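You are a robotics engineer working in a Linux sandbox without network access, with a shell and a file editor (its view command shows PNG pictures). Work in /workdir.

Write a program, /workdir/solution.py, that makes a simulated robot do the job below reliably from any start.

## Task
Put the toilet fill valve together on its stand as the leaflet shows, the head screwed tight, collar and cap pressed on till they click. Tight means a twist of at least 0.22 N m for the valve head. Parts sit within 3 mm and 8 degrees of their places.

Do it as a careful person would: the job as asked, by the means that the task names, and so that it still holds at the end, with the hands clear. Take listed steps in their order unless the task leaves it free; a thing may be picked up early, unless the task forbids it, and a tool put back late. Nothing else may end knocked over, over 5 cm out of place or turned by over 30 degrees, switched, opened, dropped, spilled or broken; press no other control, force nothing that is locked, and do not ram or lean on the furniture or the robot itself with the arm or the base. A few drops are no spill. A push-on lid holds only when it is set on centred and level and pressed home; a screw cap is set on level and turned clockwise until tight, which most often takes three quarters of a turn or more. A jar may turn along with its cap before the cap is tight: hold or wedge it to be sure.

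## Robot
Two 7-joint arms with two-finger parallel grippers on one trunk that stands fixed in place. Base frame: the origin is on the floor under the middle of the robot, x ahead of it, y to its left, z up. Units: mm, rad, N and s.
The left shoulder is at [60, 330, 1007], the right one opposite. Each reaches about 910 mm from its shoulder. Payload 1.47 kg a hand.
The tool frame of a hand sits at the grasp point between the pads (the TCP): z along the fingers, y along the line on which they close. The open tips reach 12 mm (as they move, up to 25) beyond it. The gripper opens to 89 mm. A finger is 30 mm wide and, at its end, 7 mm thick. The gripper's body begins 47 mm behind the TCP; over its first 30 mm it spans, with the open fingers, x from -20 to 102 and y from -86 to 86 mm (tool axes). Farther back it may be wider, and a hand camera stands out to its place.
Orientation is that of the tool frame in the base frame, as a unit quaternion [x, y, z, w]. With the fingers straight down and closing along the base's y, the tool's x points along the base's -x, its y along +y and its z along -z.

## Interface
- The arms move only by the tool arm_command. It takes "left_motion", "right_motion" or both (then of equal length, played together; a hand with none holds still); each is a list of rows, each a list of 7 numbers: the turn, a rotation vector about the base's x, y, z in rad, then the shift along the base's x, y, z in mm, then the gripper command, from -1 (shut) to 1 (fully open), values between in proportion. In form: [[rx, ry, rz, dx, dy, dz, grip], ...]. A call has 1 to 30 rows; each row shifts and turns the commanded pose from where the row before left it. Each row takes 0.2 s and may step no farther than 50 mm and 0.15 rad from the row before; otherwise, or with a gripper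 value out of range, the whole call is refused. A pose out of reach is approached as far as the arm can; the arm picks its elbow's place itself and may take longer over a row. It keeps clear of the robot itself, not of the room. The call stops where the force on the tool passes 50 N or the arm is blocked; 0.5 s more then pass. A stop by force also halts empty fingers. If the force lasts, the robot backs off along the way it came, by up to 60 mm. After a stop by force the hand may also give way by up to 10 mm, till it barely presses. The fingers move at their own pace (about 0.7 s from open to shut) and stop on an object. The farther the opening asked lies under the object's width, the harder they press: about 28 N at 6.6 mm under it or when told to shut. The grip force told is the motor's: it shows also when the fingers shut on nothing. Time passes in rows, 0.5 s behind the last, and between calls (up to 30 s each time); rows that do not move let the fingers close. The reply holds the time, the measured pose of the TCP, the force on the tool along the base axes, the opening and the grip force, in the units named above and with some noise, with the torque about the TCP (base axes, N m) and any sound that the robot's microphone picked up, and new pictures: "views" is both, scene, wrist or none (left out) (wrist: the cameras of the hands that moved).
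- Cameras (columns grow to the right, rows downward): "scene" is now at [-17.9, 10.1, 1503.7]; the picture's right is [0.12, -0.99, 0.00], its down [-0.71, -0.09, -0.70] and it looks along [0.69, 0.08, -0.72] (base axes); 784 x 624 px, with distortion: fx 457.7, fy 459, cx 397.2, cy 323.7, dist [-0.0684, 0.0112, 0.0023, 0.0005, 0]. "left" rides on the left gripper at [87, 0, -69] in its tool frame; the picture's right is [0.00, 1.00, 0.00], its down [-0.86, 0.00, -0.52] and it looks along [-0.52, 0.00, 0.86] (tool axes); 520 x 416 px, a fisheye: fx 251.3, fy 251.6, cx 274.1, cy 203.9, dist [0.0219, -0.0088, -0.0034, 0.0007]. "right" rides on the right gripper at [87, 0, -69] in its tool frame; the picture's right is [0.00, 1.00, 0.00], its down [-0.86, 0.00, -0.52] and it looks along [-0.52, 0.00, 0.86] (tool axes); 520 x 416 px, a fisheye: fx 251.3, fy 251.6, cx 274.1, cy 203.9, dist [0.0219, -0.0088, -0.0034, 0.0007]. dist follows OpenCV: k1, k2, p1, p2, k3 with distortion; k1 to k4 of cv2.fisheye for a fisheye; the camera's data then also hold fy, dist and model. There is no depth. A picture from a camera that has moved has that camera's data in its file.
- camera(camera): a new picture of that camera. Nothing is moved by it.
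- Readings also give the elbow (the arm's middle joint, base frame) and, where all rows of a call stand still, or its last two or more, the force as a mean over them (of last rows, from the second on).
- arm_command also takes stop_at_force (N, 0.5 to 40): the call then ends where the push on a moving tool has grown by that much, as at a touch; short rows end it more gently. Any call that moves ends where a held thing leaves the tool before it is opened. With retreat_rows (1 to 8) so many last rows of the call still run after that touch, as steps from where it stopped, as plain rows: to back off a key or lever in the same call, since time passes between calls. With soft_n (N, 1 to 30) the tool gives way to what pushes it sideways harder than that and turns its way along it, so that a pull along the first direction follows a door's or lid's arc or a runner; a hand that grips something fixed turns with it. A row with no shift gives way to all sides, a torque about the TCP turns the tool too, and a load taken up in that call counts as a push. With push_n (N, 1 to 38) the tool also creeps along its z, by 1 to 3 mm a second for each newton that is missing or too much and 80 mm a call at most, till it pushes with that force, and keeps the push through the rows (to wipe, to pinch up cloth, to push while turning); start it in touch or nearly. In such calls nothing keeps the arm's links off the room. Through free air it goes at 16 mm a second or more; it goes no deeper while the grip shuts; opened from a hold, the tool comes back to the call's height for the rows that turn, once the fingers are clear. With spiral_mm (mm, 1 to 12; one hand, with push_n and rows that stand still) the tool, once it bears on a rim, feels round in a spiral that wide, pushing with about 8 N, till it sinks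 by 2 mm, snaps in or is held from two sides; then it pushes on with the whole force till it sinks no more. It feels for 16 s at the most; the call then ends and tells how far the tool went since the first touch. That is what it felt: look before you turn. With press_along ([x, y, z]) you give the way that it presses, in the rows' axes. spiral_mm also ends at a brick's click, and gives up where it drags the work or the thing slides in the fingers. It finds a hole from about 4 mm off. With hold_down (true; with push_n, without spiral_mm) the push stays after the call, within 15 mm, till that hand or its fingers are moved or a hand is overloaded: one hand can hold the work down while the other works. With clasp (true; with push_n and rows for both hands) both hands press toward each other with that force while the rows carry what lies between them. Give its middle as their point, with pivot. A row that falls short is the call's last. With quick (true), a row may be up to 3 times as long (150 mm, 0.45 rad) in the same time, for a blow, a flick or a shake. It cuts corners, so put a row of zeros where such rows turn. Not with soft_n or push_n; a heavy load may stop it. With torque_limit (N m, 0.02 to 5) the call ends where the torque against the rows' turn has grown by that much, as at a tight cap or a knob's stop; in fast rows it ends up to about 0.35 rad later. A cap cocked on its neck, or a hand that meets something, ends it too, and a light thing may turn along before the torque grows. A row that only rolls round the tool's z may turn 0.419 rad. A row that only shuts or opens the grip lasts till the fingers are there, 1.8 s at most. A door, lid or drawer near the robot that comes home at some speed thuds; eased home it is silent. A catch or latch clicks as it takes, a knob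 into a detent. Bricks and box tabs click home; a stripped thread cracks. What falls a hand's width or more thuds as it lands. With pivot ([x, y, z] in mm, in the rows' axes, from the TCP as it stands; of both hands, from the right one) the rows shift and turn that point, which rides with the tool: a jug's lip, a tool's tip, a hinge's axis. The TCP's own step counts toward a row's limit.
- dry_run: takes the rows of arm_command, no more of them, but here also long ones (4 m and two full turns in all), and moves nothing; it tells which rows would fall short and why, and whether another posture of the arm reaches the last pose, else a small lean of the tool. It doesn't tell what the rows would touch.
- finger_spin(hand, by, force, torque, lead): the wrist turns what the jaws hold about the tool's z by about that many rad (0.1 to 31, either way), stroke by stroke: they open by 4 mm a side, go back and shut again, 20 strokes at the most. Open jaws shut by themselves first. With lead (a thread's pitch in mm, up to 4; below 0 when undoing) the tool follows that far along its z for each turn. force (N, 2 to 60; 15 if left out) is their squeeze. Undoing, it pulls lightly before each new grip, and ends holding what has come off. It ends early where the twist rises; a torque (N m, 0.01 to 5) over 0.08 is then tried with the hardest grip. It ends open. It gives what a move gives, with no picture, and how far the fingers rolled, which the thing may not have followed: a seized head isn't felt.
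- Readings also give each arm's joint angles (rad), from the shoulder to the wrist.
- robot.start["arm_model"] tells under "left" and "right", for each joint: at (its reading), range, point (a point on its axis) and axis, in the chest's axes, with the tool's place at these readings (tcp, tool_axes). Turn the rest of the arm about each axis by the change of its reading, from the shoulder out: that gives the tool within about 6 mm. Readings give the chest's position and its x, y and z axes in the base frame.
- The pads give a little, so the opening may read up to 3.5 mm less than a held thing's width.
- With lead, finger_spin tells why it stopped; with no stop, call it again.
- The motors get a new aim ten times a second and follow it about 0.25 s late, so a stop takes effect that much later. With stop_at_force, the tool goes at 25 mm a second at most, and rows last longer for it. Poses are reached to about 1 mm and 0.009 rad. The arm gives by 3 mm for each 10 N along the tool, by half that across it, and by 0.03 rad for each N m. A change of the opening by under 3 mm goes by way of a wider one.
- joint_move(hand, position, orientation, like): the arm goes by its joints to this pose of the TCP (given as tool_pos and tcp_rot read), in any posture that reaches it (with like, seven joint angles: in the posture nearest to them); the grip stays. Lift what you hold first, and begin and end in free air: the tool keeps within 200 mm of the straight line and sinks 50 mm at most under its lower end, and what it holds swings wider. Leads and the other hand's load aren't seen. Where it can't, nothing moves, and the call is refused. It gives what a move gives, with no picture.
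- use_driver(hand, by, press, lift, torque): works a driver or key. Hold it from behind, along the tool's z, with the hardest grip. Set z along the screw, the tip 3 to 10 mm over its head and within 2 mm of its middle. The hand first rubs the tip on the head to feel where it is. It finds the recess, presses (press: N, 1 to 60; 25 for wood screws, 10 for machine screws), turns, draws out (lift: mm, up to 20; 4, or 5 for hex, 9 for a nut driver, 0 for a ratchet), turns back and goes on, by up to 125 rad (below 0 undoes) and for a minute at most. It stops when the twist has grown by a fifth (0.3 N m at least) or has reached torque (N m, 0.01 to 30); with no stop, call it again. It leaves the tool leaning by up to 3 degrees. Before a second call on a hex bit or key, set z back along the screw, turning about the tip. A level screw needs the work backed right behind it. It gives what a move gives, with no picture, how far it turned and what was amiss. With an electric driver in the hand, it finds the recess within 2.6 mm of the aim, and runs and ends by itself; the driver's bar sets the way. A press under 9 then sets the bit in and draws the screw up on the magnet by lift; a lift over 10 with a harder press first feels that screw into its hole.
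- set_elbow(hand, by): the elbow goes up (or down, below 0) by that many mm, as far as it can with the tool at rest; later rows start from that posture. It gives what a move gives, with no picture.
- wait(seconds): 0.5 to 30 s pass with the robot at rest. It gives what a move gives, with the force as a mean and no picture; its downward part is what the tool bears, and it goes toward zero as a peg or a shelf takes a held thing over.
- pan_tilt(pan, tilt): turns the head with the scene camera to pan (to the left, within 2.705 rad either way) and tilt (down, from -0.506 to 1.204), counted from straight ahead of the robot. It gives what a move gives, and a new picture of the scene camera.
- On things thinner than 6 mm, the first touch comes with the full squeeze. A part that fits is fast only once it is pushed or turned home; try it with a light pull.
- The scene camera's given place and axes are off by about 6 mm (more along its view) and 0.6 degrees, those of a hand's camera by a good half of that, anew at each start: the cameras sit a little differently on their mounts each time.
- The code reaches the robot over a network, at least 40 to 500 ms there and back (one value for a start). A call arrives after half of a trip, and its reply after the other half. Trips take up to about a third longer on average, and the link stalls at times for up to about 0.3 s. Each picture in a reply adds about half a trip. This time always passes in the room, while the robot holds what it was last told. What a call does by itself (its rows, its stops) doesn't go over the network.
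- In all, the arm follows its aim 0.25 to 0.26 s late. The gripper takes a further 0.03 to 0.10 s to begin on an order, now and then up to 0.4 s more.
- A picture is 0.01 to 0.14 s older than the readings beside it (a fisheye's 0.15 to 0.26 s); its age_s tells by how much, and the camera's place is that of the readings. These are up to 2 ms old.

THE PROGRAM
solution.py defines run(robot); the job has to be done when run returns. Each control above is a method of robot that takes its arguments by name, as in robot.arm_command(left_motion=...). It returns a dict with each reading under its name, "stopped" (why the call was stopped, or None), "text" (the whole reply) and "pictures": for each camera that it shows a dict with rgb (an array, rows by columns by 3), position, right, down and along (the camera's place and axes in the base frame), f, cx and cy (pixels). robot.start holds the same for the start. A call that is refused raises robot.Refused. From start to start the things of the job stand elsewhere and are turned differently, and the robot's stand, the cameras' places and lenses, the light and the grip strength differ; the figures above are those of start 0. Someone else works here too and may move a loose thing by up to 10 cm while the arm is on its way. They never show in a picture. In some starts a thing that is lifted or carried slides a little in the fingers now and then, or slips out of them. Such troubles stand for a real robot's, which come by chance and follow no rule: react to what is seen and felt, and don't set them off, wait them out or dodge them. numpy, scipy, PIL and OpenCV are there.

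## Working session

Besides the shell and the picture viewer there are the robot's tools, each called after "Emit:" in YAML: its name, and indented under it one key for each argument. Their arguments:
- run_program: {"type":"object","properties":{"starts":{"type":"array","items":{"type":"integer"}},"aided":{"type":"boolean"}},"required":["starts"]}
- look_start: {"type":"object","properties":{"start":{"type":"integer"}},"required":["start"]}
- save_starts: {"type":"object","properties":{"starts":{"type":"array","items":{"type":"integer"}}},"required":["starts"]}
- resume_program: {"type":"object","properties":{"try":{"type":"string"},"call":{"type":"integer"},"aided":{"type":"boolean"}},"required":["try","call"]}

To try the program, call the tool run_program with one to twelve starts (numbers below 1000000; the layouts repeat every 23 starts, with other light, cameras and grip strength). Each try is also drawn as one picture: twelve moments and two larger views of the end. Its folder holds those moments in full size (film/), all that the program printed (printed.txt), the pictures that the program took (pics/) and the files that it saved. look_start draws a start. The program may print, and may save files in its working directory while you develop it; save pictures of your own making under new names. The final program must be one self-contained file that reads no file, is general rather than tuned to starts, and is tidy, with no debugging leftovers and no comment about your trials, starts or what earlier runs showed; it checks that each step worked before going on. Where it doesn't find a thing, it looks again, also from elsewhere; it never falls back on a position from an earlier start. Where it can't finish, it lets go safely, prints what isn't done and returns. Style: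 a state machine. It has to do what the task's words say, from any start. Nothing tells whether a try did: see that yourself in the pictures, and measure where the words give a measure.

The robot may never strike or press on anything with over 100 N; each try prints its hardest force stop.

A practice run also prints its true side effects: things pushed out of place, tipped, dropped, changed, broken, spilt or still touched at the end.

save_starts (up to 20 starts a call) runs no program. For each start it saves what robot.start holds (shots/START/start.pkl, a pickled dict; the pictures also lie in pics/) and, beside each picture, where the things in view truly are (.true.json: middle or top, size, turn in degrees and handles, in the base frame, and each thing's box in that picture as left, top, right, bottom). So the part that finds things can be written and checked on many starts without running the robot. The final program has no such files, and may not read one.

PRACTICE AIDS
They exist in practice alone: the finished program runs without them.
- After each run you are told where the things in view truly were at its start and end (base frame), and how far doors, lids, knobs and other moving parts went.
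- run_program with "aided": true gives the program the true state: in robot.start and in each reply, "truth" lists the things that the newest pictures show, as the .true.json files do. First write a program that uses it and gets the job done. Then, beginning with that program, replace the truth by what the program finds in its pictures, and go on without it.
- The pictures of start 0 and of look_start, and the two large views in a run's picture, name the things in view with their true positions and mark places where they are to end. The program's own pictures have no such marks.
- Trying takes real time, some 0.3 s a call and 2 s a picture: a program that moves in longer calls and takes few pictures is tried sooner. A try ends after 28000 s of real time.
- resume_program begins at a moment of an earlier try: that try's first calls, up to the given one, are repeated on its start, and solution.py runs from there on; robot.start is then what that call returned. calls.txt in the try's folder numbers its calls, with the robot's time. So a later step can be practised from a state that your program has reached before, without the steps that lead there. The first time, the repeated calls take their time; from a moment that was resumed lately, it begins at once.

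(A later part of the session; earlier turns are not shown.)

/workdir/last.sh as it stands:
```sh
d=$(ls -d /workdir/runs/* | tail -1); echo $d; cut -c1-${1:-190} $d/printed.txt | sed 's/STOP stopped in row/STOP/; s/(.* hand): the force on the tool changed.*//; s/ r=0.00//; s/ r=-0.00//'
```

```bash
cd /workdir; sh last.sh 200 | grep -v 'w=59\|w=60' | head -190
```

```text
/workdir/runs/024_start0
== screw [valve head] call 179 t=0 real=0 cpu=0
   height_on_stand valve head 157.93479734866943 stand err=[-0.3 -0.  -0.7] tilt=0 true={'name': 'valve head', 'centre': [696.0, 56.0, 915.0], 'size': [47.0, 47.0, 34.0], 'yaw': 12.0, 'tilt': 0, 'foot
    #183 349 l a d=[0. 0. 0.] p=[695.8, 55.6, 930.0] F=[-0.06, 0.02, 0.14] Tz=0.03 w=45.9  
    #184 350 l a d=[ 0.  0. -8.] p=[695.9, 55.6, 930.0] F=[-4.4, 1.2, 9.4] Tz=0.02 w=45.9  
    #185 357 l a d=[0. 0. 0.] r=-3.00 p=[697.7, 57.7, 929.2] F=[6.8, -1.0, 6.6] Tz=0.04 w=45.8 0.3  
    #186 358 l a d=[0. 0. 8.] p=[697.6, 57.5, 929.1] F=[4.2, 1.3, -1.8] Tz=0.01 w=45.8  
    #187 359 l a d=[ 1.9  1.5 -1.7] p=[697.9, 57.4, 929.1] F=[-2.0, 2.9, 0.7] Tz=0.05 w=45.8  
== screw [valve head] call 190 t=367 real=21 cpu=1
   height_on_stand valve head 157.02355460859886 stand err=[-0.4 -0.9 -0.7] tilt=0 true={'name': 'valve head', 'centre': [697.0, 57.0, 914.0], 'size': [47.0, 47.0, 34.0], 'yaw': -160.0, 'tilt': 0, 'fo
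    #195 375 l a d=[0. 0. 0.] p=[697.1, 55.9, 929.3] F=[1.24, -0.58, 1.01] Tz=0.02 w=46.6  
    #196 376 l a d=[ 0.  0. -8.] p=[697.0, 55.9, 929.2] F=[1.5, -1.1, 10.5] Tz=0.0 w=46.6  
    #197 382 l a d=[0. 0. 0.] r=-3.00 p=[697.6, 57.2, 928.3] F=[2.9, 1.1, 10.1] Tz=0.03 w=46.6 0.3  
    #198 383 l a d=[0. 0. 8.] p=[697.6, 57.2, 928.3] F=[3.0, 0.0, 1.0] Tz=0.04 w=46.6  
    #199 384 l a d=[ 0.8  1.4 -0.5] p=[697.7, 57.2, 928.3] F=[-1.2, 2.0, 1.0] Tz=0.02 w=46.6  
== screw [valve head] call 202 t=393 real=40 cpu=1
   height_on_stand valve head 155.85538277764516 stand err=[-0.1 -0.8 -0.7] tilt=0 true={'name': 'valve head', 'centre': [697.0, 57.0, 913.0], 'size': [47.0, 47.0, 34.0], 'yaw': 28.0, 'tilt': 0, 'foot
    #207 400 l a d=[0. 0. 0.] p=[697.5, 56.4, 928.0] F=[-0.14, 0.07, -0.01] Tz=0.02 w=46.1  
    #208 401 l a d=[ 0.  0. -8.] p=[697.4, 56.4, 928.0] F=[-0.4, 0.3, 10.7] Tz=0.01 w=46.1  
    #209 408 l a d=[0. 0. 0.] r=-3.00 p=[697.9, 56.4, 927.1] F=[2.3, 0.4, 9.2] Tz=0.04 w=46.1 0.3  
    #210 409 l a d=[0. 0. 8.] p=[697.9, 56.4, 927.1] F=[2.4, 0.0, 0.3] Tz=0.02 w=46.1  
    #211 410 l a d=[ 0.7  0.3 -0.8] p=[698.0, 56.4, 927.1] F=[0.1, 1.9, 2.3] Tz=0.03 w=46.1  
== screw [valve head] call 214 t=418 real=62 cpu=1
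   height_on_stand valve head 154.98203841261187 stand err=[-0.8 -0.  -0.7] tilt=0 true={'name': 'valve head', 'centre': [698.0, 56.0, 912.0], 'size': [47.0, 47.0, 34.0], 'yaw': -144.0, 'tilt': 0, 'fo
    #218 425 l a d=[0. 0. 0.] p=[697.8, 56.0, 927.1] F=[-0.13, -0.16, 0.04] Tz=-0.02 w=46.5  
    #219 426 l a d=[ 0.  0. -8.] p=[697.7, 56.0, 927.1] F=[0.4, 0.7, 9.9] Tz=0.01 w=46.5  
    #220 432 l a d=[0. 0. 0.] r=-3.00 p=[698.2, 56.7, 926.0] F=[4.0, -0.6, 6.8] Tz=0.07 w=46.5 0.3  
    #221 433 l a d=[0. 0. 8.] p=[698.1, 56.7, 926.0] F=[3.6, -1.7, 0.6] Tz=0.02 w=46.5  
    #222 434 l a d=[ 0.9  0.7 -1.9] p=[698.1, 56.7, 926.0] F=[1.0, -1.3, 2.3] Tz=0.03 w=46.5  
== screw [valve head] call 225 t=443 real=83 cpu=2
   height_on_stand valve head 153.88090697491444 stand err=[-0.8  0.  -0.7] tilt=0 true={'name': 'valve head', 'centre': [698.0, 56.0, 911.0], 'size': [47.0, 47.0, 34.0], 'yaw': 44.0, 'tilt': 0, 'foot
    #231 452 l a d=[0. 0. 0.] p=[697.4, 55.5, 926.0] F=[-0.24, -0.09, 0.14] Tz=0.02 w=46.5  
    #232 453 l a d=[ 0.  0. -8.] p=[697.3, 55.5, 926.0] F=[-0.9, -0.8, 9.4] Tz=-0.01 w=46.5  
    #233 460 l a d=[0. 0. 0.] r=-3.00 p=[700.4, 58.4, 925.0] F=[4.7, 0.3, 8.5] Tz=0.01 w=46.5 0.3  
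    #234 461 l a d=[0. 0. 8.] p=[699.9, 57.9, 925.2] F=[3.2, 1.6, 0.7] Tz=0.02 w=46.5  
    #235 461 l a d=[ 1.   2.3 -4.6] p=[700.3, 58.3, 925.0] F=[4.8, -1.7, 4.4] Tz=0.07 w=46.5  
== screw [valve head] call 238 t=470 real=103 cpu=2
   height_on_stand valve head 152.96264311674727 stand err=[-0.6 -0.3 -0.7] tilt=0 true={'name': 'valve head', 'centre': [700.0, 57.0, 910.0], 'size': [47.0, 47.0, 34.0], 'yaw': -128.0, 'tilt': 0, 'fo
    #244 478 l a d=[0. 0. 0.] p=[699.9, 56.6, 924.8] F=[0.95, -0.04, 0.19] Tz=-0.05 w=45.9  
    #245 479 l a d=[ 0.  0. -8.] p=[699.9, 56.6, 924.8] F=[0.2, 0.0, 9.6] Tz=-0.02 w=45.9  
    #246 486 l a d=[0. 0. 0.] r=-3.00 p=[700.3, 57.5, 923.9] F=[4.5, -1.0, 6.6] Tz=0.06 w=45.9 0.3  
    #247 486 l a d=[0. 0. 8.] p=[700.2, 57.4, 923.9] F=[3.9, -1.0, -2.5] Tz=0.03 w=45.9  
    #248 487 l a d=[-0.1  0.5 -5.4] p=[700.3, 57.4, 923.9] F=[3.5, -1.4, 1.5] Tz=0.03 w=45.9  
== screw [valve head] call 251 t=496 real=124 cpu=2
   height_on_stand valve head 151.95877519688224 stand err=[-0.7 -0.5 -0.7] tilt=0 true={'name': 'valve head', 'centre': [700.0, 57.0, 909.0], 'size': [47.0, 47.0, 34.0], 'yaw': 61.0, 'tilt': 0, 'foot
    #256 503 l a d=[0. 0. 0.] p=[699.8, 56.3, 923.3] F=[0.18, -0.01, 0.1] Tz=0.01 w=46.4  
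    #257 504 l a d=[ 0.  0. -8.] p=[699.7, 56.3, 923.3] F=[0.7, 0.2, 9.6] Tz=0.01 w=46.4  
    #258 508 l a d=[0. 0. 0.] r=-3.00 p=[699.5, 57.0, 923.0] F=[0.2, 0.6, 0.2] Tz=-0.15 w=46.4 0.3 STOP 14 (left hand): the torque grew by the amount asked; th 
    #259 508 l a d=[ 0.  0. -3.] p=[699.5, 57.0, 923.0] F=[-1.2, 1.1, 3.2] Tz=-0.04 w=46.4  
    #260 510 l a d=[0. 0. 0.] p=[699.4, 57.0, 923.0] F=[-1.81, 0.99, 3.79] Tz=-0.02 w=46.4  
    #261 510 l a d=[ 0.  0. -3.] p=[699.5, 57.0, 923.0] F=[-3.8, 1.3, 6.9] Tz=-0.02 w=46.4  
    #262 512 l a d=[0. 0. 0.] p=[699.5, 57.0, 923.0] F=[-3.62, 1.71, 7.35] Tz=-0.03 w=46.4  
    #263 512 l a d=[ 0.  0. -3.] p=[699.5, 57.0, 923.0] F=[-5.5, 2.2, 10.5] Tz=-0.02 w=46.4  
    #264 514 l a d=[0. 0. 0.] p=[699.5, 57.0, 923.0] F=[-5.14, 2.38, 10.65] Tz=-0.03 w=46.4  
    #265 515 l a d=[0. 0. 0.] r=-0.02 p=[699.8, 57.1, 923.0] F=[-4.1, 1.7, 10.3] Tz=0.17 w=46.4  
    #266 516 l a d=[0. 0. 0.] p=[699.8, 57.1, 922.9] F=[-4.36, 2.35, 10.42] Tz=0.21 w=46.4  
    #267 516 l a d=[0. 0. 0.] p=[699.9, 57.1, 922.9] F=[-4.18, 2.09, 10.65] Tz=0.11 w=46.4  
    #268 517 l a d=[0. 0. 0.] r=-0.02 p=[700.5, 57.5, 922.8] F=[-2.7, 2.2, 9.4] Tz=0.24 w=46.4  
    #269 518 l a d=[0. 0. 0.] p=[700.5, 57.5, 922.8] F=[-3.6, 2.62, 10.36] Tz=0.15 w=46.4  
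    #270 519 l a d=[0. 0. 0.] p=[700.5, 57.5, 922.8] F=[-3.09, 1.89, 10.65] Tz=0.13 w=46.4  
    #271 520 l a d=[0. 0. 0.] r=-0.02 p=[700.8, 57.6, 922.8] F=[-2.1, 2.3, 10.1] Tz=0.38 w=46.4  
    #272 521 l a d=[0. 0. 0.] p=[700.8, 57.6, 922.8] F=[-1.75, 1.46, 10.38] Tz=0.22 w=46.4  
    #273 522 l a d=[0. 0. 0.] p=[700.8, 57.6, 922.8] F=[-1.79, 1.78, 9.88] Tz=0.2 w=46.4  
    #274 522 l a d=[0. 0. 0.] r=-0.02 p=[701.3, 57.4, 923.1] F=[-0.9, 1.9, 10.0] Tz=0.18 w=46.4  
    #275 523 l a d=[0. 0. 0.] p=[701.3, 57.4, 923.1] F=[-1.45, 1.68, 9.78] Tz=0.2 w=46.4  
    #276 524 l a d=[0. 0. 0.] p=[701.3, 57.4, 923.1] F=[-0.88, 1.66, 9.85] Tz=0.17 w=46.4  
    #277 525 l a d=[0. 0. 0.] r=-0.02 p=[701.5, 57.3, 923.1] F=[1.5, -0.2, 9.9] Tz=0.29 w=46.4  
    #278 526 l a d=[0. 0. 0.] p=[701.5, 57.3, 923.1] F=[0.57, 0.64, 9.42] Tz=0.25 w=46.4  
    #279 527 l a d=[0. 0. 0.] p=[701.5, 57.3, 923.1] F=[0.51, 0.57, 9.48] Tz=0.18 w=46.4  
    #280 528 l a d=[0. 0. 0.] r=-0.02 p=[701.6, 57.2, 923.1] F=[-0.2, 0.2, 9.8] Tz=0.31 w=46.4  
    #281 529 l a d=[0. 0. 0.] p=[701.6, 57.2, 923.1] F=[-0.21, 0.58, 9.48] Tz=0.28 w=46.4  
    #282 529 l a d=[0. 0. 0.] p=[701.6, 57.2, 923.1] F=[-0.05, 0.71, 9.44] Tz=0.27 w=46.4  
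    #283 530 l a d=[0. 0. 0.] r=-0.02 p=[701.7, 57.1, 923.1] F=[-0.5, 0.8, 9.9] Tz=0.39 w=46.4  
    #284 531 l a d=[0. 0. 0.] p=[701.7, 57.1, 923.1] F=[-0.02, 0.73, 9.48] Tz=0.24 w=46.4  
    #285 532 l a d=[0. 0. 0.] p=[701.7, 57.1, 923.1] F=[0.1, 0.87, 9.49] Tz=0.19 w=46.4  
    #286 533 l a d=[0. 0. 0.] r=-0.02 p=[702.2, 56.7, 922.8] F=[-0.6, 1.1, 10.8] Tz=0.34 w=46.4  
    #287 534 l a d=[0. 0. 0.] p=[702.2, 56.7, 922.8] F=[-0.01, 1.09, 10.18] Tz=0.22 w=46.4  
    #288 535 l a d=[0. 0. 0.] p=[702.2, 56.7, 922.8] F=[-0.08, 1.02, 10.7] Tz=0.24 w=46.4  
    #289 535 l a d=[ 0.   0.  13.6] p=[699.9, 57.3, 923.0] F=[3.9, -1.2, -5.5] Tz=-0.03 w=46.4  
    #290 536 l a d=[ 0.4  0.3 -4.6] p=[699.6, 57.4, 922.9] F=[-3.5, 1.2, -0.5] Tz=0.06 w=46.4  
== screw [valve head] call 293 t=542 real=166 cpu=2
   height_on_stand valve head 152.1128972310845 stand err=[-0.3 -0.1 -0.7] tilt=0 true={'name': 'valve head', 'centre': [700.0, 57.0, 909.0], 'size': [47.0, 47.0, 34.0], 'yaw': -20.0, 'tilt': 0, 'foot
    #298 549 l a d=[0. 0. 0.] p=[700.1, 56.5, 923.5] F=[0.42, -0.19, 0.05] Tz=-0.01 w=46.3  
    #299 550 l a d=[ 0.  0. -8.] p=[700.1, 56.6, 923.5] F=[-2.0, 0.0, 8.6] Tz=-0.01 w=46.3  
    #300 552 l a d=[0. 0. 0.] r=-3.00 p=[700.8, 56.5, 923.5] F=[-0.9, 1.4, 1.0] Tz=-0.2 w=45.8 0.3 STOP 3 (left hand): the torque grew by the amount asked; the 
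    #301 552 l a d=[ 0.  0. -3.] p=[700.8, 56.5, 923.5] F=[-1.4, 1.4, 5.9] Tz=-0.12 w=45.8  
    #302 554 l a d=[0. 0. 0.] p=[700.8, 56.5, 923.5] F=[-0.64, 0.31, 5.04] Tz=-0.05 w=45.8  
    #303 554 l a d=[ 0.  0. -3.] p=[700.9, 56.5, 923.5] F=[-4.2, 1.2, 6.6] Tz=-0.11 w=45.8  
    #304 556 l a d=[0. 0. 0.] p=[700.9, 56.4, 923.5] F=[-4.5, 1.11, 7.5] Tz=-0.07 w=45.8  
    #305 556 l a d=[ 0.  0. -3.] p=[700.9, 56.4, 923.4] F=[-5.8, 1.9, 11.7] Tz=-0.04 w=45.8  
    #306 558 l a d=[0. 0. 0.] p=[700.9, 56.4, 923.4] F=[-5.52, 1.72, 11.17] Tz=-0.07 w=45.8  
    #307 559 l a d=[0. 0. 0.] r=-0.02 p=[701.2, 56.5, 923.4] F=[-0.8, -0.1, 11.3] Tz=0.36 w=45.8  
    #308 560 l a d=[0. 0. 0.] p=[701.2, 56.6, 923.4] F=[-1.38, 0.28, 10.59] Tz=0.23 w=45.8  
    #309 560 l a d=[0. 0. 0.] p=[701.2, 56.5, 923.4] F=[-1.17, 0.4, 10.15] Tz=0.23 w=45.8  
    #310 561 l a d=[0. 0. 0.] r=-0.02 p=[701.7, 56.5, 923.1] F=[-1.6, 1.0, 10.5] Tz=0.31 w=45.8  
    #311 562 l a d=[0. 0. 0.] p=[701.7, 56.5, 923.1] F=[-2.66, 0.84, 10.31] Tz=0.28 w=45.8  
    #312 563 l a d=[0. 0. 0.] p=[701.7, 56.5, 923.1] F=[-2.67, 0.67, 10.48] Tz=0.2 w=45.8  
    #313 564 l a d=[0. 0. 0.] r=-0.02 p=[702.2, 56.7, 923.0] F=[-1.7, 0.2, 8.7] Tz=0.27 w=45.8  
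    #314 565 l a d=[0. 0. 0.] p=[702.2, 56.7, 923.0] F=[-1.44, 0.95, 10.07] Tz=0.2 w=45.8  
    #315 566 l a d=[0. 0. 0.] p=[702.2, 56.7, 923.0] F=[-2.1, 1.05, 10.07] Tz=0.19 w=45.8  
    #316 567 l a d=[0. 0. 0.] r=-0.02 p=[702.5, 57.0, 923.1] F=[-1.2, 0.9, 9.7] Tz=0.37 w=45.8  
    #317 567 l a d=[0. 0. 0.] p=[702.5, 57.0, 923.1] F=[-1.14, 0.4, 9.52] Tz=0.3 w=45.8  
    #318 568 l a d=[0. 0. 0.] p=[702.5, 57.0, 923.1] F=[-1.23, 0.94, 9.37] Tz=0.24 w=45.8  
    #319 569 l a d=[0. 0. 0.] r=-0.02 p=[702.8, 57.1, 923.1] F=[-1.2, 1.7, 8.6] Tz=0.32 w=45.8  
    #320 570 l a d=[0. 0. 0.] p=[702.8, 57.1, 923.1] F=[-2.42, 1.26, 9.37] Tz=0.24 w=45.8  
    #321 571 l a d=[0. 0. 0.] p=[702.8, 57.1, 923.0] F=[-2.44, 0.86, 9.48] Tz=0.23 w=45.8  
    #322 572 l a d=[0. 0. 0.] r=-0.02 p=[702.9, 57.2, 923.0] F=[-1.5, 0.0, 9.8] Tz=0.38 w=45.8  
    #323 573 l a d=[0. 0. 0.] p=[702.9, 57.2, 923.0] F=[-1.39, 0.41, 10.08] Tz=0.3 w=45.8  
    #324 573 l a d=[0. 0. 0.] p=[702.9, 57.2, 923.0] F=[-1.91, 0.64, 10.2] Tz=0.25 w=45.8  
    #325 574 l a d=[0. 0. 0.] r=-0.02 p=[703.3, 57.2, 922.9] F=[-2.5, 1.3, 8.7] Tz=0.33 w=45.8  
    #326 575 l a d=[0. 0. 0.] p=[703.3, 57.2, 922.9] F=[-3.07, 1.12, 10.08] Tz=0.29 w=45.8  
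    #327 576 l a d=[0. 0. 0.] p=[703.3, 57.2, 922.9] F=[-2.62, 0.91, 9.65] Tz=0.21 w=45.8  
    #328 577 l a d=[0. 0. 0.] r=-0.02 p=[703.1, 57.2, 922.8] F=[0.0, -0.7, 9.0] Tz=0.29 w=45.8  
    #329 578 l a d=[0. 0. 0.] p=[703.1, 57.2, 922.8] F=[0.6, -0.24, 9.35] Tz=0.23 w=45.8  
    #330 579 l a d=[0. 0. 0.] p=[703.1, 57.2, 922.8] F=[0.3, -0.71, 9.29] Tz=0.22 w=45.8  
    #331 580 l a d=[0.  0.  9.7] p=[702.8, 57.2, 922.8] F=[1.7, -0.5, -0.6] Tz=0.24 w=45.8  
    #332 580 l a d=[ 2.   0.7 -1.4] p=[703.0, 57.2, 922.9] F=[-3.8, 2.3, 0.8] Tz=0.05 w=45.8  
== screw [valve head] call 335 t=584 real=208 cpu=3
   height_on_stand valve head 151.75550393223597 stand err=[-0.6 -0.8 -0.7] tilt=0 true={'name': 'valve head', 'centre': [703.0, 58.0, 909.0], 'size': [47.0, 47.0, 34.0], 'yaw': -37.0, 'tilt': 0, 'foo
    #341 592 l a d=[0. 0. 0.] p=[702.0, 56.2, 924.0] F=[-0.01, 0.09, 0.31] Tz=0.05 w=46.2  
    #342 593 l a d=[ 0.  0. -8.] p=[702.0, 56.2, 924.0] F=[3.3, -2.6, 7.8] Tz=0.15 w=46.2  
    #343 595 l a d=[0. 0. 0.] r=-3.00 p=[703.0, 57.0, 923.7] F=[-0.9, 0.2, 1.9] Tz=-0.2 w=46.0 0.3 STOP 4 (left hand): the torque grew by the amount asked; the 
    #344 596 l a d=[ 0.  0. -3.] p=[703.0, 57.0, 923.7] F=[-0.1, 0.5, 3.8] Tz=-0.15 w=46.6  
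    #345 597 l a d=[0. 0. 0.] p=[702.9, 57.0, 923.7] F=[-1.36, 0.32, 4.22] Tz=-0.08 w=46.6  
    #346 598 l a d=[ 0.  0. -3.] p=[702.9, 57.0, 923.7] F=[-0.9, 0.5, 6.9] Tz=-0.03 w=46.6  
    #347 599 l a d=[0. 0. 0.] p=[702.9, 57.0, 923.7] F=[-2.43, 0.89, 7.79] Tz=0.0 w=46.6  
    #348 600 l a d=[ 0.  0. -3.] p=[703.0, 57.0, 923.7] F=[-7.0, 2.7, 10.9] Tz=-0.04 w=46.6  
    #349 601 l a d=[0. 0. 0.] p=[703.0, 56.9, 923.7] F=[-6.74, 2.1, 11.44] Tz=0.01 w=46.6  
    #350 602 l a d=[0. 0. 0.] r=-0.02 p=[703.0, 57.0, 923.7] F=[-3.5, 0.5, 11.7] Tz=0.41 w=46.6  
    #351 602 l a d=[0. 0. 0.] p=[703.0, 57.0, 923.7] F=[-3.52, 0.88, 11.23] Tz=0.3 w=46.6  
    #352 603 l a d=[0. 0. 0.] p=[703.0, 57.0, 923.7] F=[-3.82, 1.02, 11.25] Tz=0.27 w=46.6  
    #353 604 l a d=[0. 0. 0.] r=-0.02 p=[703.7, 57.1, 923.6] F=[-3.4, 2.2, 11.4] Tz=0.24 w=46.6  
    #354 605 l a d=[0. 0. 0.] p=[703.7, 57.1, 923.6] F=[-2.96, 1.07, 11.13] Tz=0.24 w=46.6  
    #355 606 l a d=[0. 0. 0.] p=[703.7, 57.1, 923.6] F=[-2.93, 1.13, 11.38] Tz=0.26 w=46.6  
    #356 607 l a d=[0. 0. 0.] r=-0.02 p=[704.6, 57.4, 923.7] F=[-2.7, 2.2, 10.9] Tz=0.33 w=46.6  
    #357 608 l a d=[0. 0. 0.] p=[704.6, 57.4, 923.7] F=[-2.6, 2.27, 11.25] Tz=0.33 w=46.6  
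    #358 609 l a d=[0. 0. 0.] p=[704.6, 57.4, 923.6] F=[-2.62, 2.21, 11.03] Tz=0.26 w=46.6  
    #359 610 l a d=[0. 0. 0.] r=-0.02 p=[704.9, 57.3, 923.6] F=[-1.3, 2.2, 10.5] Tz=0.37 w=46.6  
    #360 610 l a d=[0. 0. 0.] p=[704.9, 57.3, 923.6] F=[-1.69, 1.74, 10.8] Tz=0.27 w=46.6  
    #361 611 l a d=[0. 0. 0.] p=[704.9, 57.3, 923.6] F=[-1.94, 1.91, 10.92] Tz=0.29 w=46.6  
    #362 612 l a d=[0. 0. 0.] r=-0.02 p=[705.1, 57.3, 923.5] F=[1.1, 1.5, 10.4] Tz=0.38 w=46.6  
    #363 613 l a d=[0. 0. 0.] p=[705.1, 57.3, 923.5] F=[0.9, 1.09, 10.84] Tz=0.34 w=46.6  
    #364 614 l a d=[0. 0. 0.] p=[705.0, 57.3, 923.5] F=[0.86, 0.91, 10.68] Tz=0.3 w=46.6  
    #365 615 l a d=[ 0.   0.  11.5] p=[704.4, 57.1, 923.7] F=[1.1, 0.0, -1.6] Tz=0.11 w=46.6  
    #366 616 l a d=[ 1.4  0.1 -2.5] p=[704.9, 56.9, 923.9] F=[-4.4, 2.8, 1.5] Tz=-0.05 w=46.6  
== next_part [valve head] call 368 t=619 real=243 cpu=3
== choose [valve seal] call 368 t=619 real=243 cpu=3
   plan valve seal left tilt=0.85 az=-0.61->-0.40 cost=0.1+0.1 spot=None
== approach [valve seal] call 368 t=619 real=243 cpu=3
    #372 627 l a d=[0. 0. 0.] p=[671.3, -98.5, 938.2] F=[-0.02, 0.15, -0.17] Tz=0.03 w=88.7  
    #373 628 l a d=[0. 0. 0.] p=[671.3, -98.5, 938.3] F=[0.44, 0.06, 0.14] Tz=-0.03 w=88.7 wrist  
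   observe stand:1.5/4 holder:2.0/1 seal*:2.0/1 cap*:2.0/1
   plan valve seal left tilt=0.85 az=-0.61->-0.40 cost=0.1+0.1 spot=None
== grasp [valve seal] call 373 t=628 real=249 cpu=4
    #374 630 l a d=[-0.2  0.8  0. ] p=[671.1, -97.7, 938.5] F=[-0.1, -0.4, 0.5] Tz=-0.01 w=88.7  
    #375 631 l a d=[0. 0. 0.] p=[671.1, -97.7, 938.5] F=[-0.1, 0.26, -0.05] Tz=-0.01 w=26.6  
    #376 637 l a d=[   0.     0.  -126.8] p=[670.3, -96.7, 811.3] F=[-1.0, 1.0, 0.3] Tz=0.0 w=26.6 5  
    #377 638 l a d=[0. 0. 0.] p=[670.3, -96.7, 811.5] F=[-0.29, -0.27, -0.16] Tz=0.0 w=26.6 wrist  
   observe seal*:2.0/1
    #378 639 l a d=[-0.1 -0.1  0. ] p=[670.3, -96.6, 811.5] F=[0.0, -0.7, -0.5] Tz=-0.01 w=26.6  
    #379 641 l a d=[  0.   0. -37.] p=[670.5, -97.6, 774.3] F=[-0.2, -0.5, 0.8] Tz=-0.01 w=26.6 4  
    #380 642 l a d=[0. 0. 0.] p=[670.7, -97.7, 774.3] F=[-0.04, 0.19, 0.09] Tz=0.02 w=12.6  
    #381 644 l a d=[ 0.  0. 50.] p=[670.5, -96.2, 824.2] F=[0.3, -0.5, -0.8] Tz=0.01 w=12.6  
== offer [valve seal] call 381 t=644 real=257 cpu=4
    #382 647 l a d=[  0.    0.  153.8] p=[671.8, -96.4, 980.1] F=[0.0, -0.2, 0.2] Tz=-0.01 w=12.6  
    #383 648 l j d=[0 0 0] p=[605.1, 98.4, 979.5] F=[0.1, -0.3, -0.2] Tz=0.02 w=12.6  [0.41, 0.077, -0.005, 2.354, 0.012, -0.138, -0.01]
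    #384 649 l a d=[0. 0. 0.] p=[605.0, 98.6, 979.5] F=[-0.04, -0.19, -0.44] Tz=0.01 w=12.6 wrist  
   fit_held shift=[0. 0. 0.] lean=0.3 support=0.00 err=[-0.8  0.4 -1.5] tilt=0
Traceback (most recent call last):
  File "/workdir/devrun.py", line 96, in drive
    st=job.step(st) if hasattr(job,'step') else st()
                                                ~~^^
  File "/workdir/valve.py", line 1091, in offer
    require(support > 0.4, f"the {self.part.name} has moved in the fingers")
    ~~~~~~~^^^^^^^^^^^^^^^^^^^^^^^^^^^^^^^^^^^^^^^^^^^^^^^^^^^^^^^^^^^^^^^^^
  File "/workdir/valve.py", line 905, in require
    raise Trouble(trouble)
valve.Trouble: the valve seal has moved in the fingers
```

```bash
cd /workdir; ls; wc -l src/*.py; cat build.sh; cat last.sh; cat solution.py
```

```text
__pycache__
build.sh
cam.py
dev.py
devrun.py
last.sh
layouts.py
lib.py
m.png
m2.png
mont.py
mount015.pkl
pics
plantest.py
runs
shapeba.py
shots
solution.py
src
start0
valve.py
views.py
   51 src/a_base.py
  141 src/b_arm.py
  194 src/c_view.py
  124 src/d_things.py
  171 src/e_world.py
  217 src/f_plan.py
  340 src/g_job.py
 1238 total
cat /workdir/src/[a-z]_*.py > /workdir/valve.py
d=$(ls -d /workdir/runs/* | tail -1); echo $d; cut -c1-${1:-190} $d/printed.txt | sed 's/STOP stopped in row/STOP/; s/(.* hand): the force on the tool changed.*//; s/ r=0.00//; s/ r=-0.00//'
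import sys; sys.path.insert(0,'/workdir')
import devrun
def run(robot): devrun.drive(robot,resume=('023_start0',179))
```

```bash
cd /workdir; cat src/a_base.py src/b_arm.py
```

```text
"""Assembles a toilet fill valve on its stand with two arms and their cameras.

Lengths are in mm, angles in rad, forces in N; places are in the robot's base frame.
"""
from dataclasses import dataclass, field
from itertools import product

import cv2
import numpy as np
from scipy.optimize import least_squares
from scipy.spatial import ConvexHull
from scipy.spatial.transform import Rotation

UP = np.array([0.0, 0.0, 1.0])


# ---------------------------------------------------------------- geometry

def unit(v):
    return v / np.maximum(np.linalg.norm(v, axis=-1, keepdims=True), 1e-12)


def turn(rotvec):
    return Rotation.from_rotvec(rotvec).as_matrix()


def rotvec(matrix):
    return Rotation.from_matrix(matrix).as_rotvec()


def heading(azimuth):
    return np.array([np.cos(azimuth), np.sin(azimuth), 0.0])


def bearing(origin, target):
    return float(np.arctan2(target[1] - origin[1], target[0] - origin[0]))


def apart(a, b):
    """Distance seen from above."""
    return np.linalg.norm(np.asarray(a)[..., :2] - np.asarray(b)[..., :2], axis=-1)


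def at_height(place, z):
    return np.array([place[0], place[1], z], float)


def attitude(azimuth, tilt):
    """Tool axes: fingers down, then raised by tilt toward azimuth, camera outward."""
    return turn(UP * azimuth) @ turn([0, -tilt, 0]) @ np.diag([1.0, -1.0, -1.0])


# ---------------------------------------------------------------- arms

class Trouble(Exception):
    """A step did not work; the job is taken up again from what can be seen."""


class Chain:
    """Kinematics of one arm, for many postures at once."""

    def __init__(self, start, side):
        model = start["arm_model"][side]
        chest, frame = np.array(start["chest position"]), np.array(start["chest axes"])
        self.zero = np.array(model["at"])
        self.low, self.high = np.array(model["range"]).T
        self.points = np.array(model["point"]) @ frame + chest
        self.axes = unit(np.array(model["axis"]) @ frame)
        self.tcp = np.array(model["tcp"]) @ frame + chest
        self.tool = (np.array(model["tool_axes"]) @ frame).T
        self.shoulder = self.points[0]

    def forward(self, q):
        """Tool places, tool axes, and a point and the axis of each joint."""
        rot, shift = np.tile(np.eye(3), (len(q), 1, 1)), np.zeros((len(q), 3))
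        points, axes = [], []
        for point, axis, angle in zip(self.points, self.axes, (q - self.zero).T):
            points.append(rot @ point + shift)
            axes.append(rot @ axis)
            step = turn(np.outer(angle, axis))
            shift = shift + np.einsum("nij,nj->ni", rot, point - step @ point)
            rot = rot @ step
        return rot @ self.tcp + shift, rot @ self.tool, np.stack(points, 1), np.stack(axes, 1)

    def inverse(self, places, rots):
        """Elbow-up postures for tool poses, and which of them are within easy reach."""
        places, rots = np.reshape(places, (-1, 3)), np.reshape(rots, (-1, 3, 3))
        out = places - 200 * rots[:, :, 2] - self.shoulder
        q = np.tile([0, 0.3, 0, 1.7, 0, 0, 0], (len(places), 1))
        q[:, 0] = np.arctan2(out[:, 1], out[:, 0]) * self.axes[0, 2]
        for step in range(60):
            tcp, tool, points, axes = self.forward(q)
            error = np.c_[(places - tcp) / 300, rotvec(rots @ tool.transpose(0, 2, 1))]
            jac = np.concatenate([np.cross(axes, tcp[:, None] - points) / 300, axes], 2)
            jac[:, 2] = 0
            damping = np.eye(6) * (0.1 if step < 8 else 5e-4)
            gram = jac.transpose(0, 2, 1) @ jac + damping
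            move = (jac @ np.linalg.solve(gram, error[..., None]))[..., 0]
            move *= np.minimum(1, 0.25 / (np.abs(move).max(1, keepdims=True) + 1e-9))
            q = np.clip(q + move, self.low, self.high)
        easy = (np.linalg.norm(error, axis=1) < 3e-3) & (q[:, 3] > 0.62) & (np.abs(q[:, 4]) < 1.9)
        return q, easy


class Arm:
    """One arm: its readings, the pose that it was last told, and its moves."""

    def __init__(self, robot, side):
        self.robot, self.side = robot, side
        self.chain = Chain(robot.start, side)
        self.shoulder = self.chain.shoulder
        self.grip = 1.0
        self.heard = ""
        self.mount, self.calibrated = np.zeros(6), False
        self.load = None        # what it holds, as a Body in the tool's frame
        self.take(robot.start)
        self.settle()
        self.idle, self.parked = self.joints, False     # its posture while the other arm works

    def take(self, reply):
        self.reply = reply
        self.place = np.array(reply[self.side + "_tool_pos"])
        self.rot = Rotation.from_quat(reply[self.side + "_tcp_rot"]).as_matrix()
        self.joints = np.array(reply[self.side + "_joint angles"])
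        self.width = reply[self.side + "_grip_width"]
        self.force = np.array(reply.get(self.side + "_mean force", reply[self.side + "_force"]))
        self.torque = np.array(reply[self.side + "_wrist_torque"])
        self.heard += "".join(line for line in reply["text"].split("\n") if line.startswith("heard"))

    def settle(self):
        self.aim, self.aim_rot = self.place.copy(), self.rot.copy()

    def play(self, rows, **options):
        """Plays rows of turn and shift; tells why they were stopped, if they were."""
        for first in range(0, len(rows), 30):
            motion = [[float(v) for v in row] + [self.grip] for row in rows[first:first + 30]]
            self.take(self.robot.arm_command(**{self.side + "_motion": motion}, **options))
            pivot = self.aim_rot.T @ options.get("pivot", np.zeros(3))
            point = self.aim + self.aim_rot @ pivot
            for row in motion:
                point, self.aim_rot = point + row[3:6], turn(row[:3]) @ self.aim_rot
            self.aim = point - self.aim_rot @ pivot
            if self.reply["stopped"]:
                self.settle()
                return self.reply["stopped"]
        return None

    def slide(self, place, rot=None, step=30.0, **options):
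        """Straight move of the tool."""
        shift = place - self.aim
        spin = np.zeros(3) if rot is None else rotvec(rot @ self.aim_rot.T)
        count = int(max(1, np.ceil(np.linalg.norm(shift) / step), np.ceil(np.linalg.norm(spin) / 0.13)))
        return self.play([np.r_[spin, shift] / count] * count, **options)

    def swing(self, place, rot):
        """Move by the joints into the elbow-up posture for a pose."""
        q, _ = self.chain.inverse(place, rot)
        self.take(self.robot.joint_move(hand=self.side, position=place.tolist(), like=q[0].tolist(),
                                        orientation=Rotation.from_matrix(rot).as_quat().tolist()))
        self.aim, self.aim_rot = place.copy(), rot.copy()
        if self.reply["stopped"]:
            self.settle()
        return self.reply["stopped"]

    def trim(self, place, within):
        """Small moves until the measured place is the wanted one."""
        for _ in range(3):
            if np.linalg.norm((place - self.place) / within) < 1:
                return
            self.slide(self.aim + 0.7 * (place - self.place))

    def relax(self):
        """Takes the load off the tool."""
        self.slide(self.place)

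    def rest(self, rows=3, **options):
        return self.play([np.zeros(6)] * rows, **options)

    def open_to(self, width):
        self.grip = float(np.clip(width / 44.5 - 1, -1, 1))
        return self.rest(1)

    def look(self):
        self.rest(1, views="wrist")
        return View(self.reply["pictures"][self.side], self.mount, self)

    def carry(self, body):
        self.load = Body(body.shape, (body.foot - self.place) @ self.rot, self.rot.T @ body.rot)

    def carried(self):
        return Body(self.load.shape, self.place + self.rot @ self.load.foot, self.rot @ self.load.rot)
```

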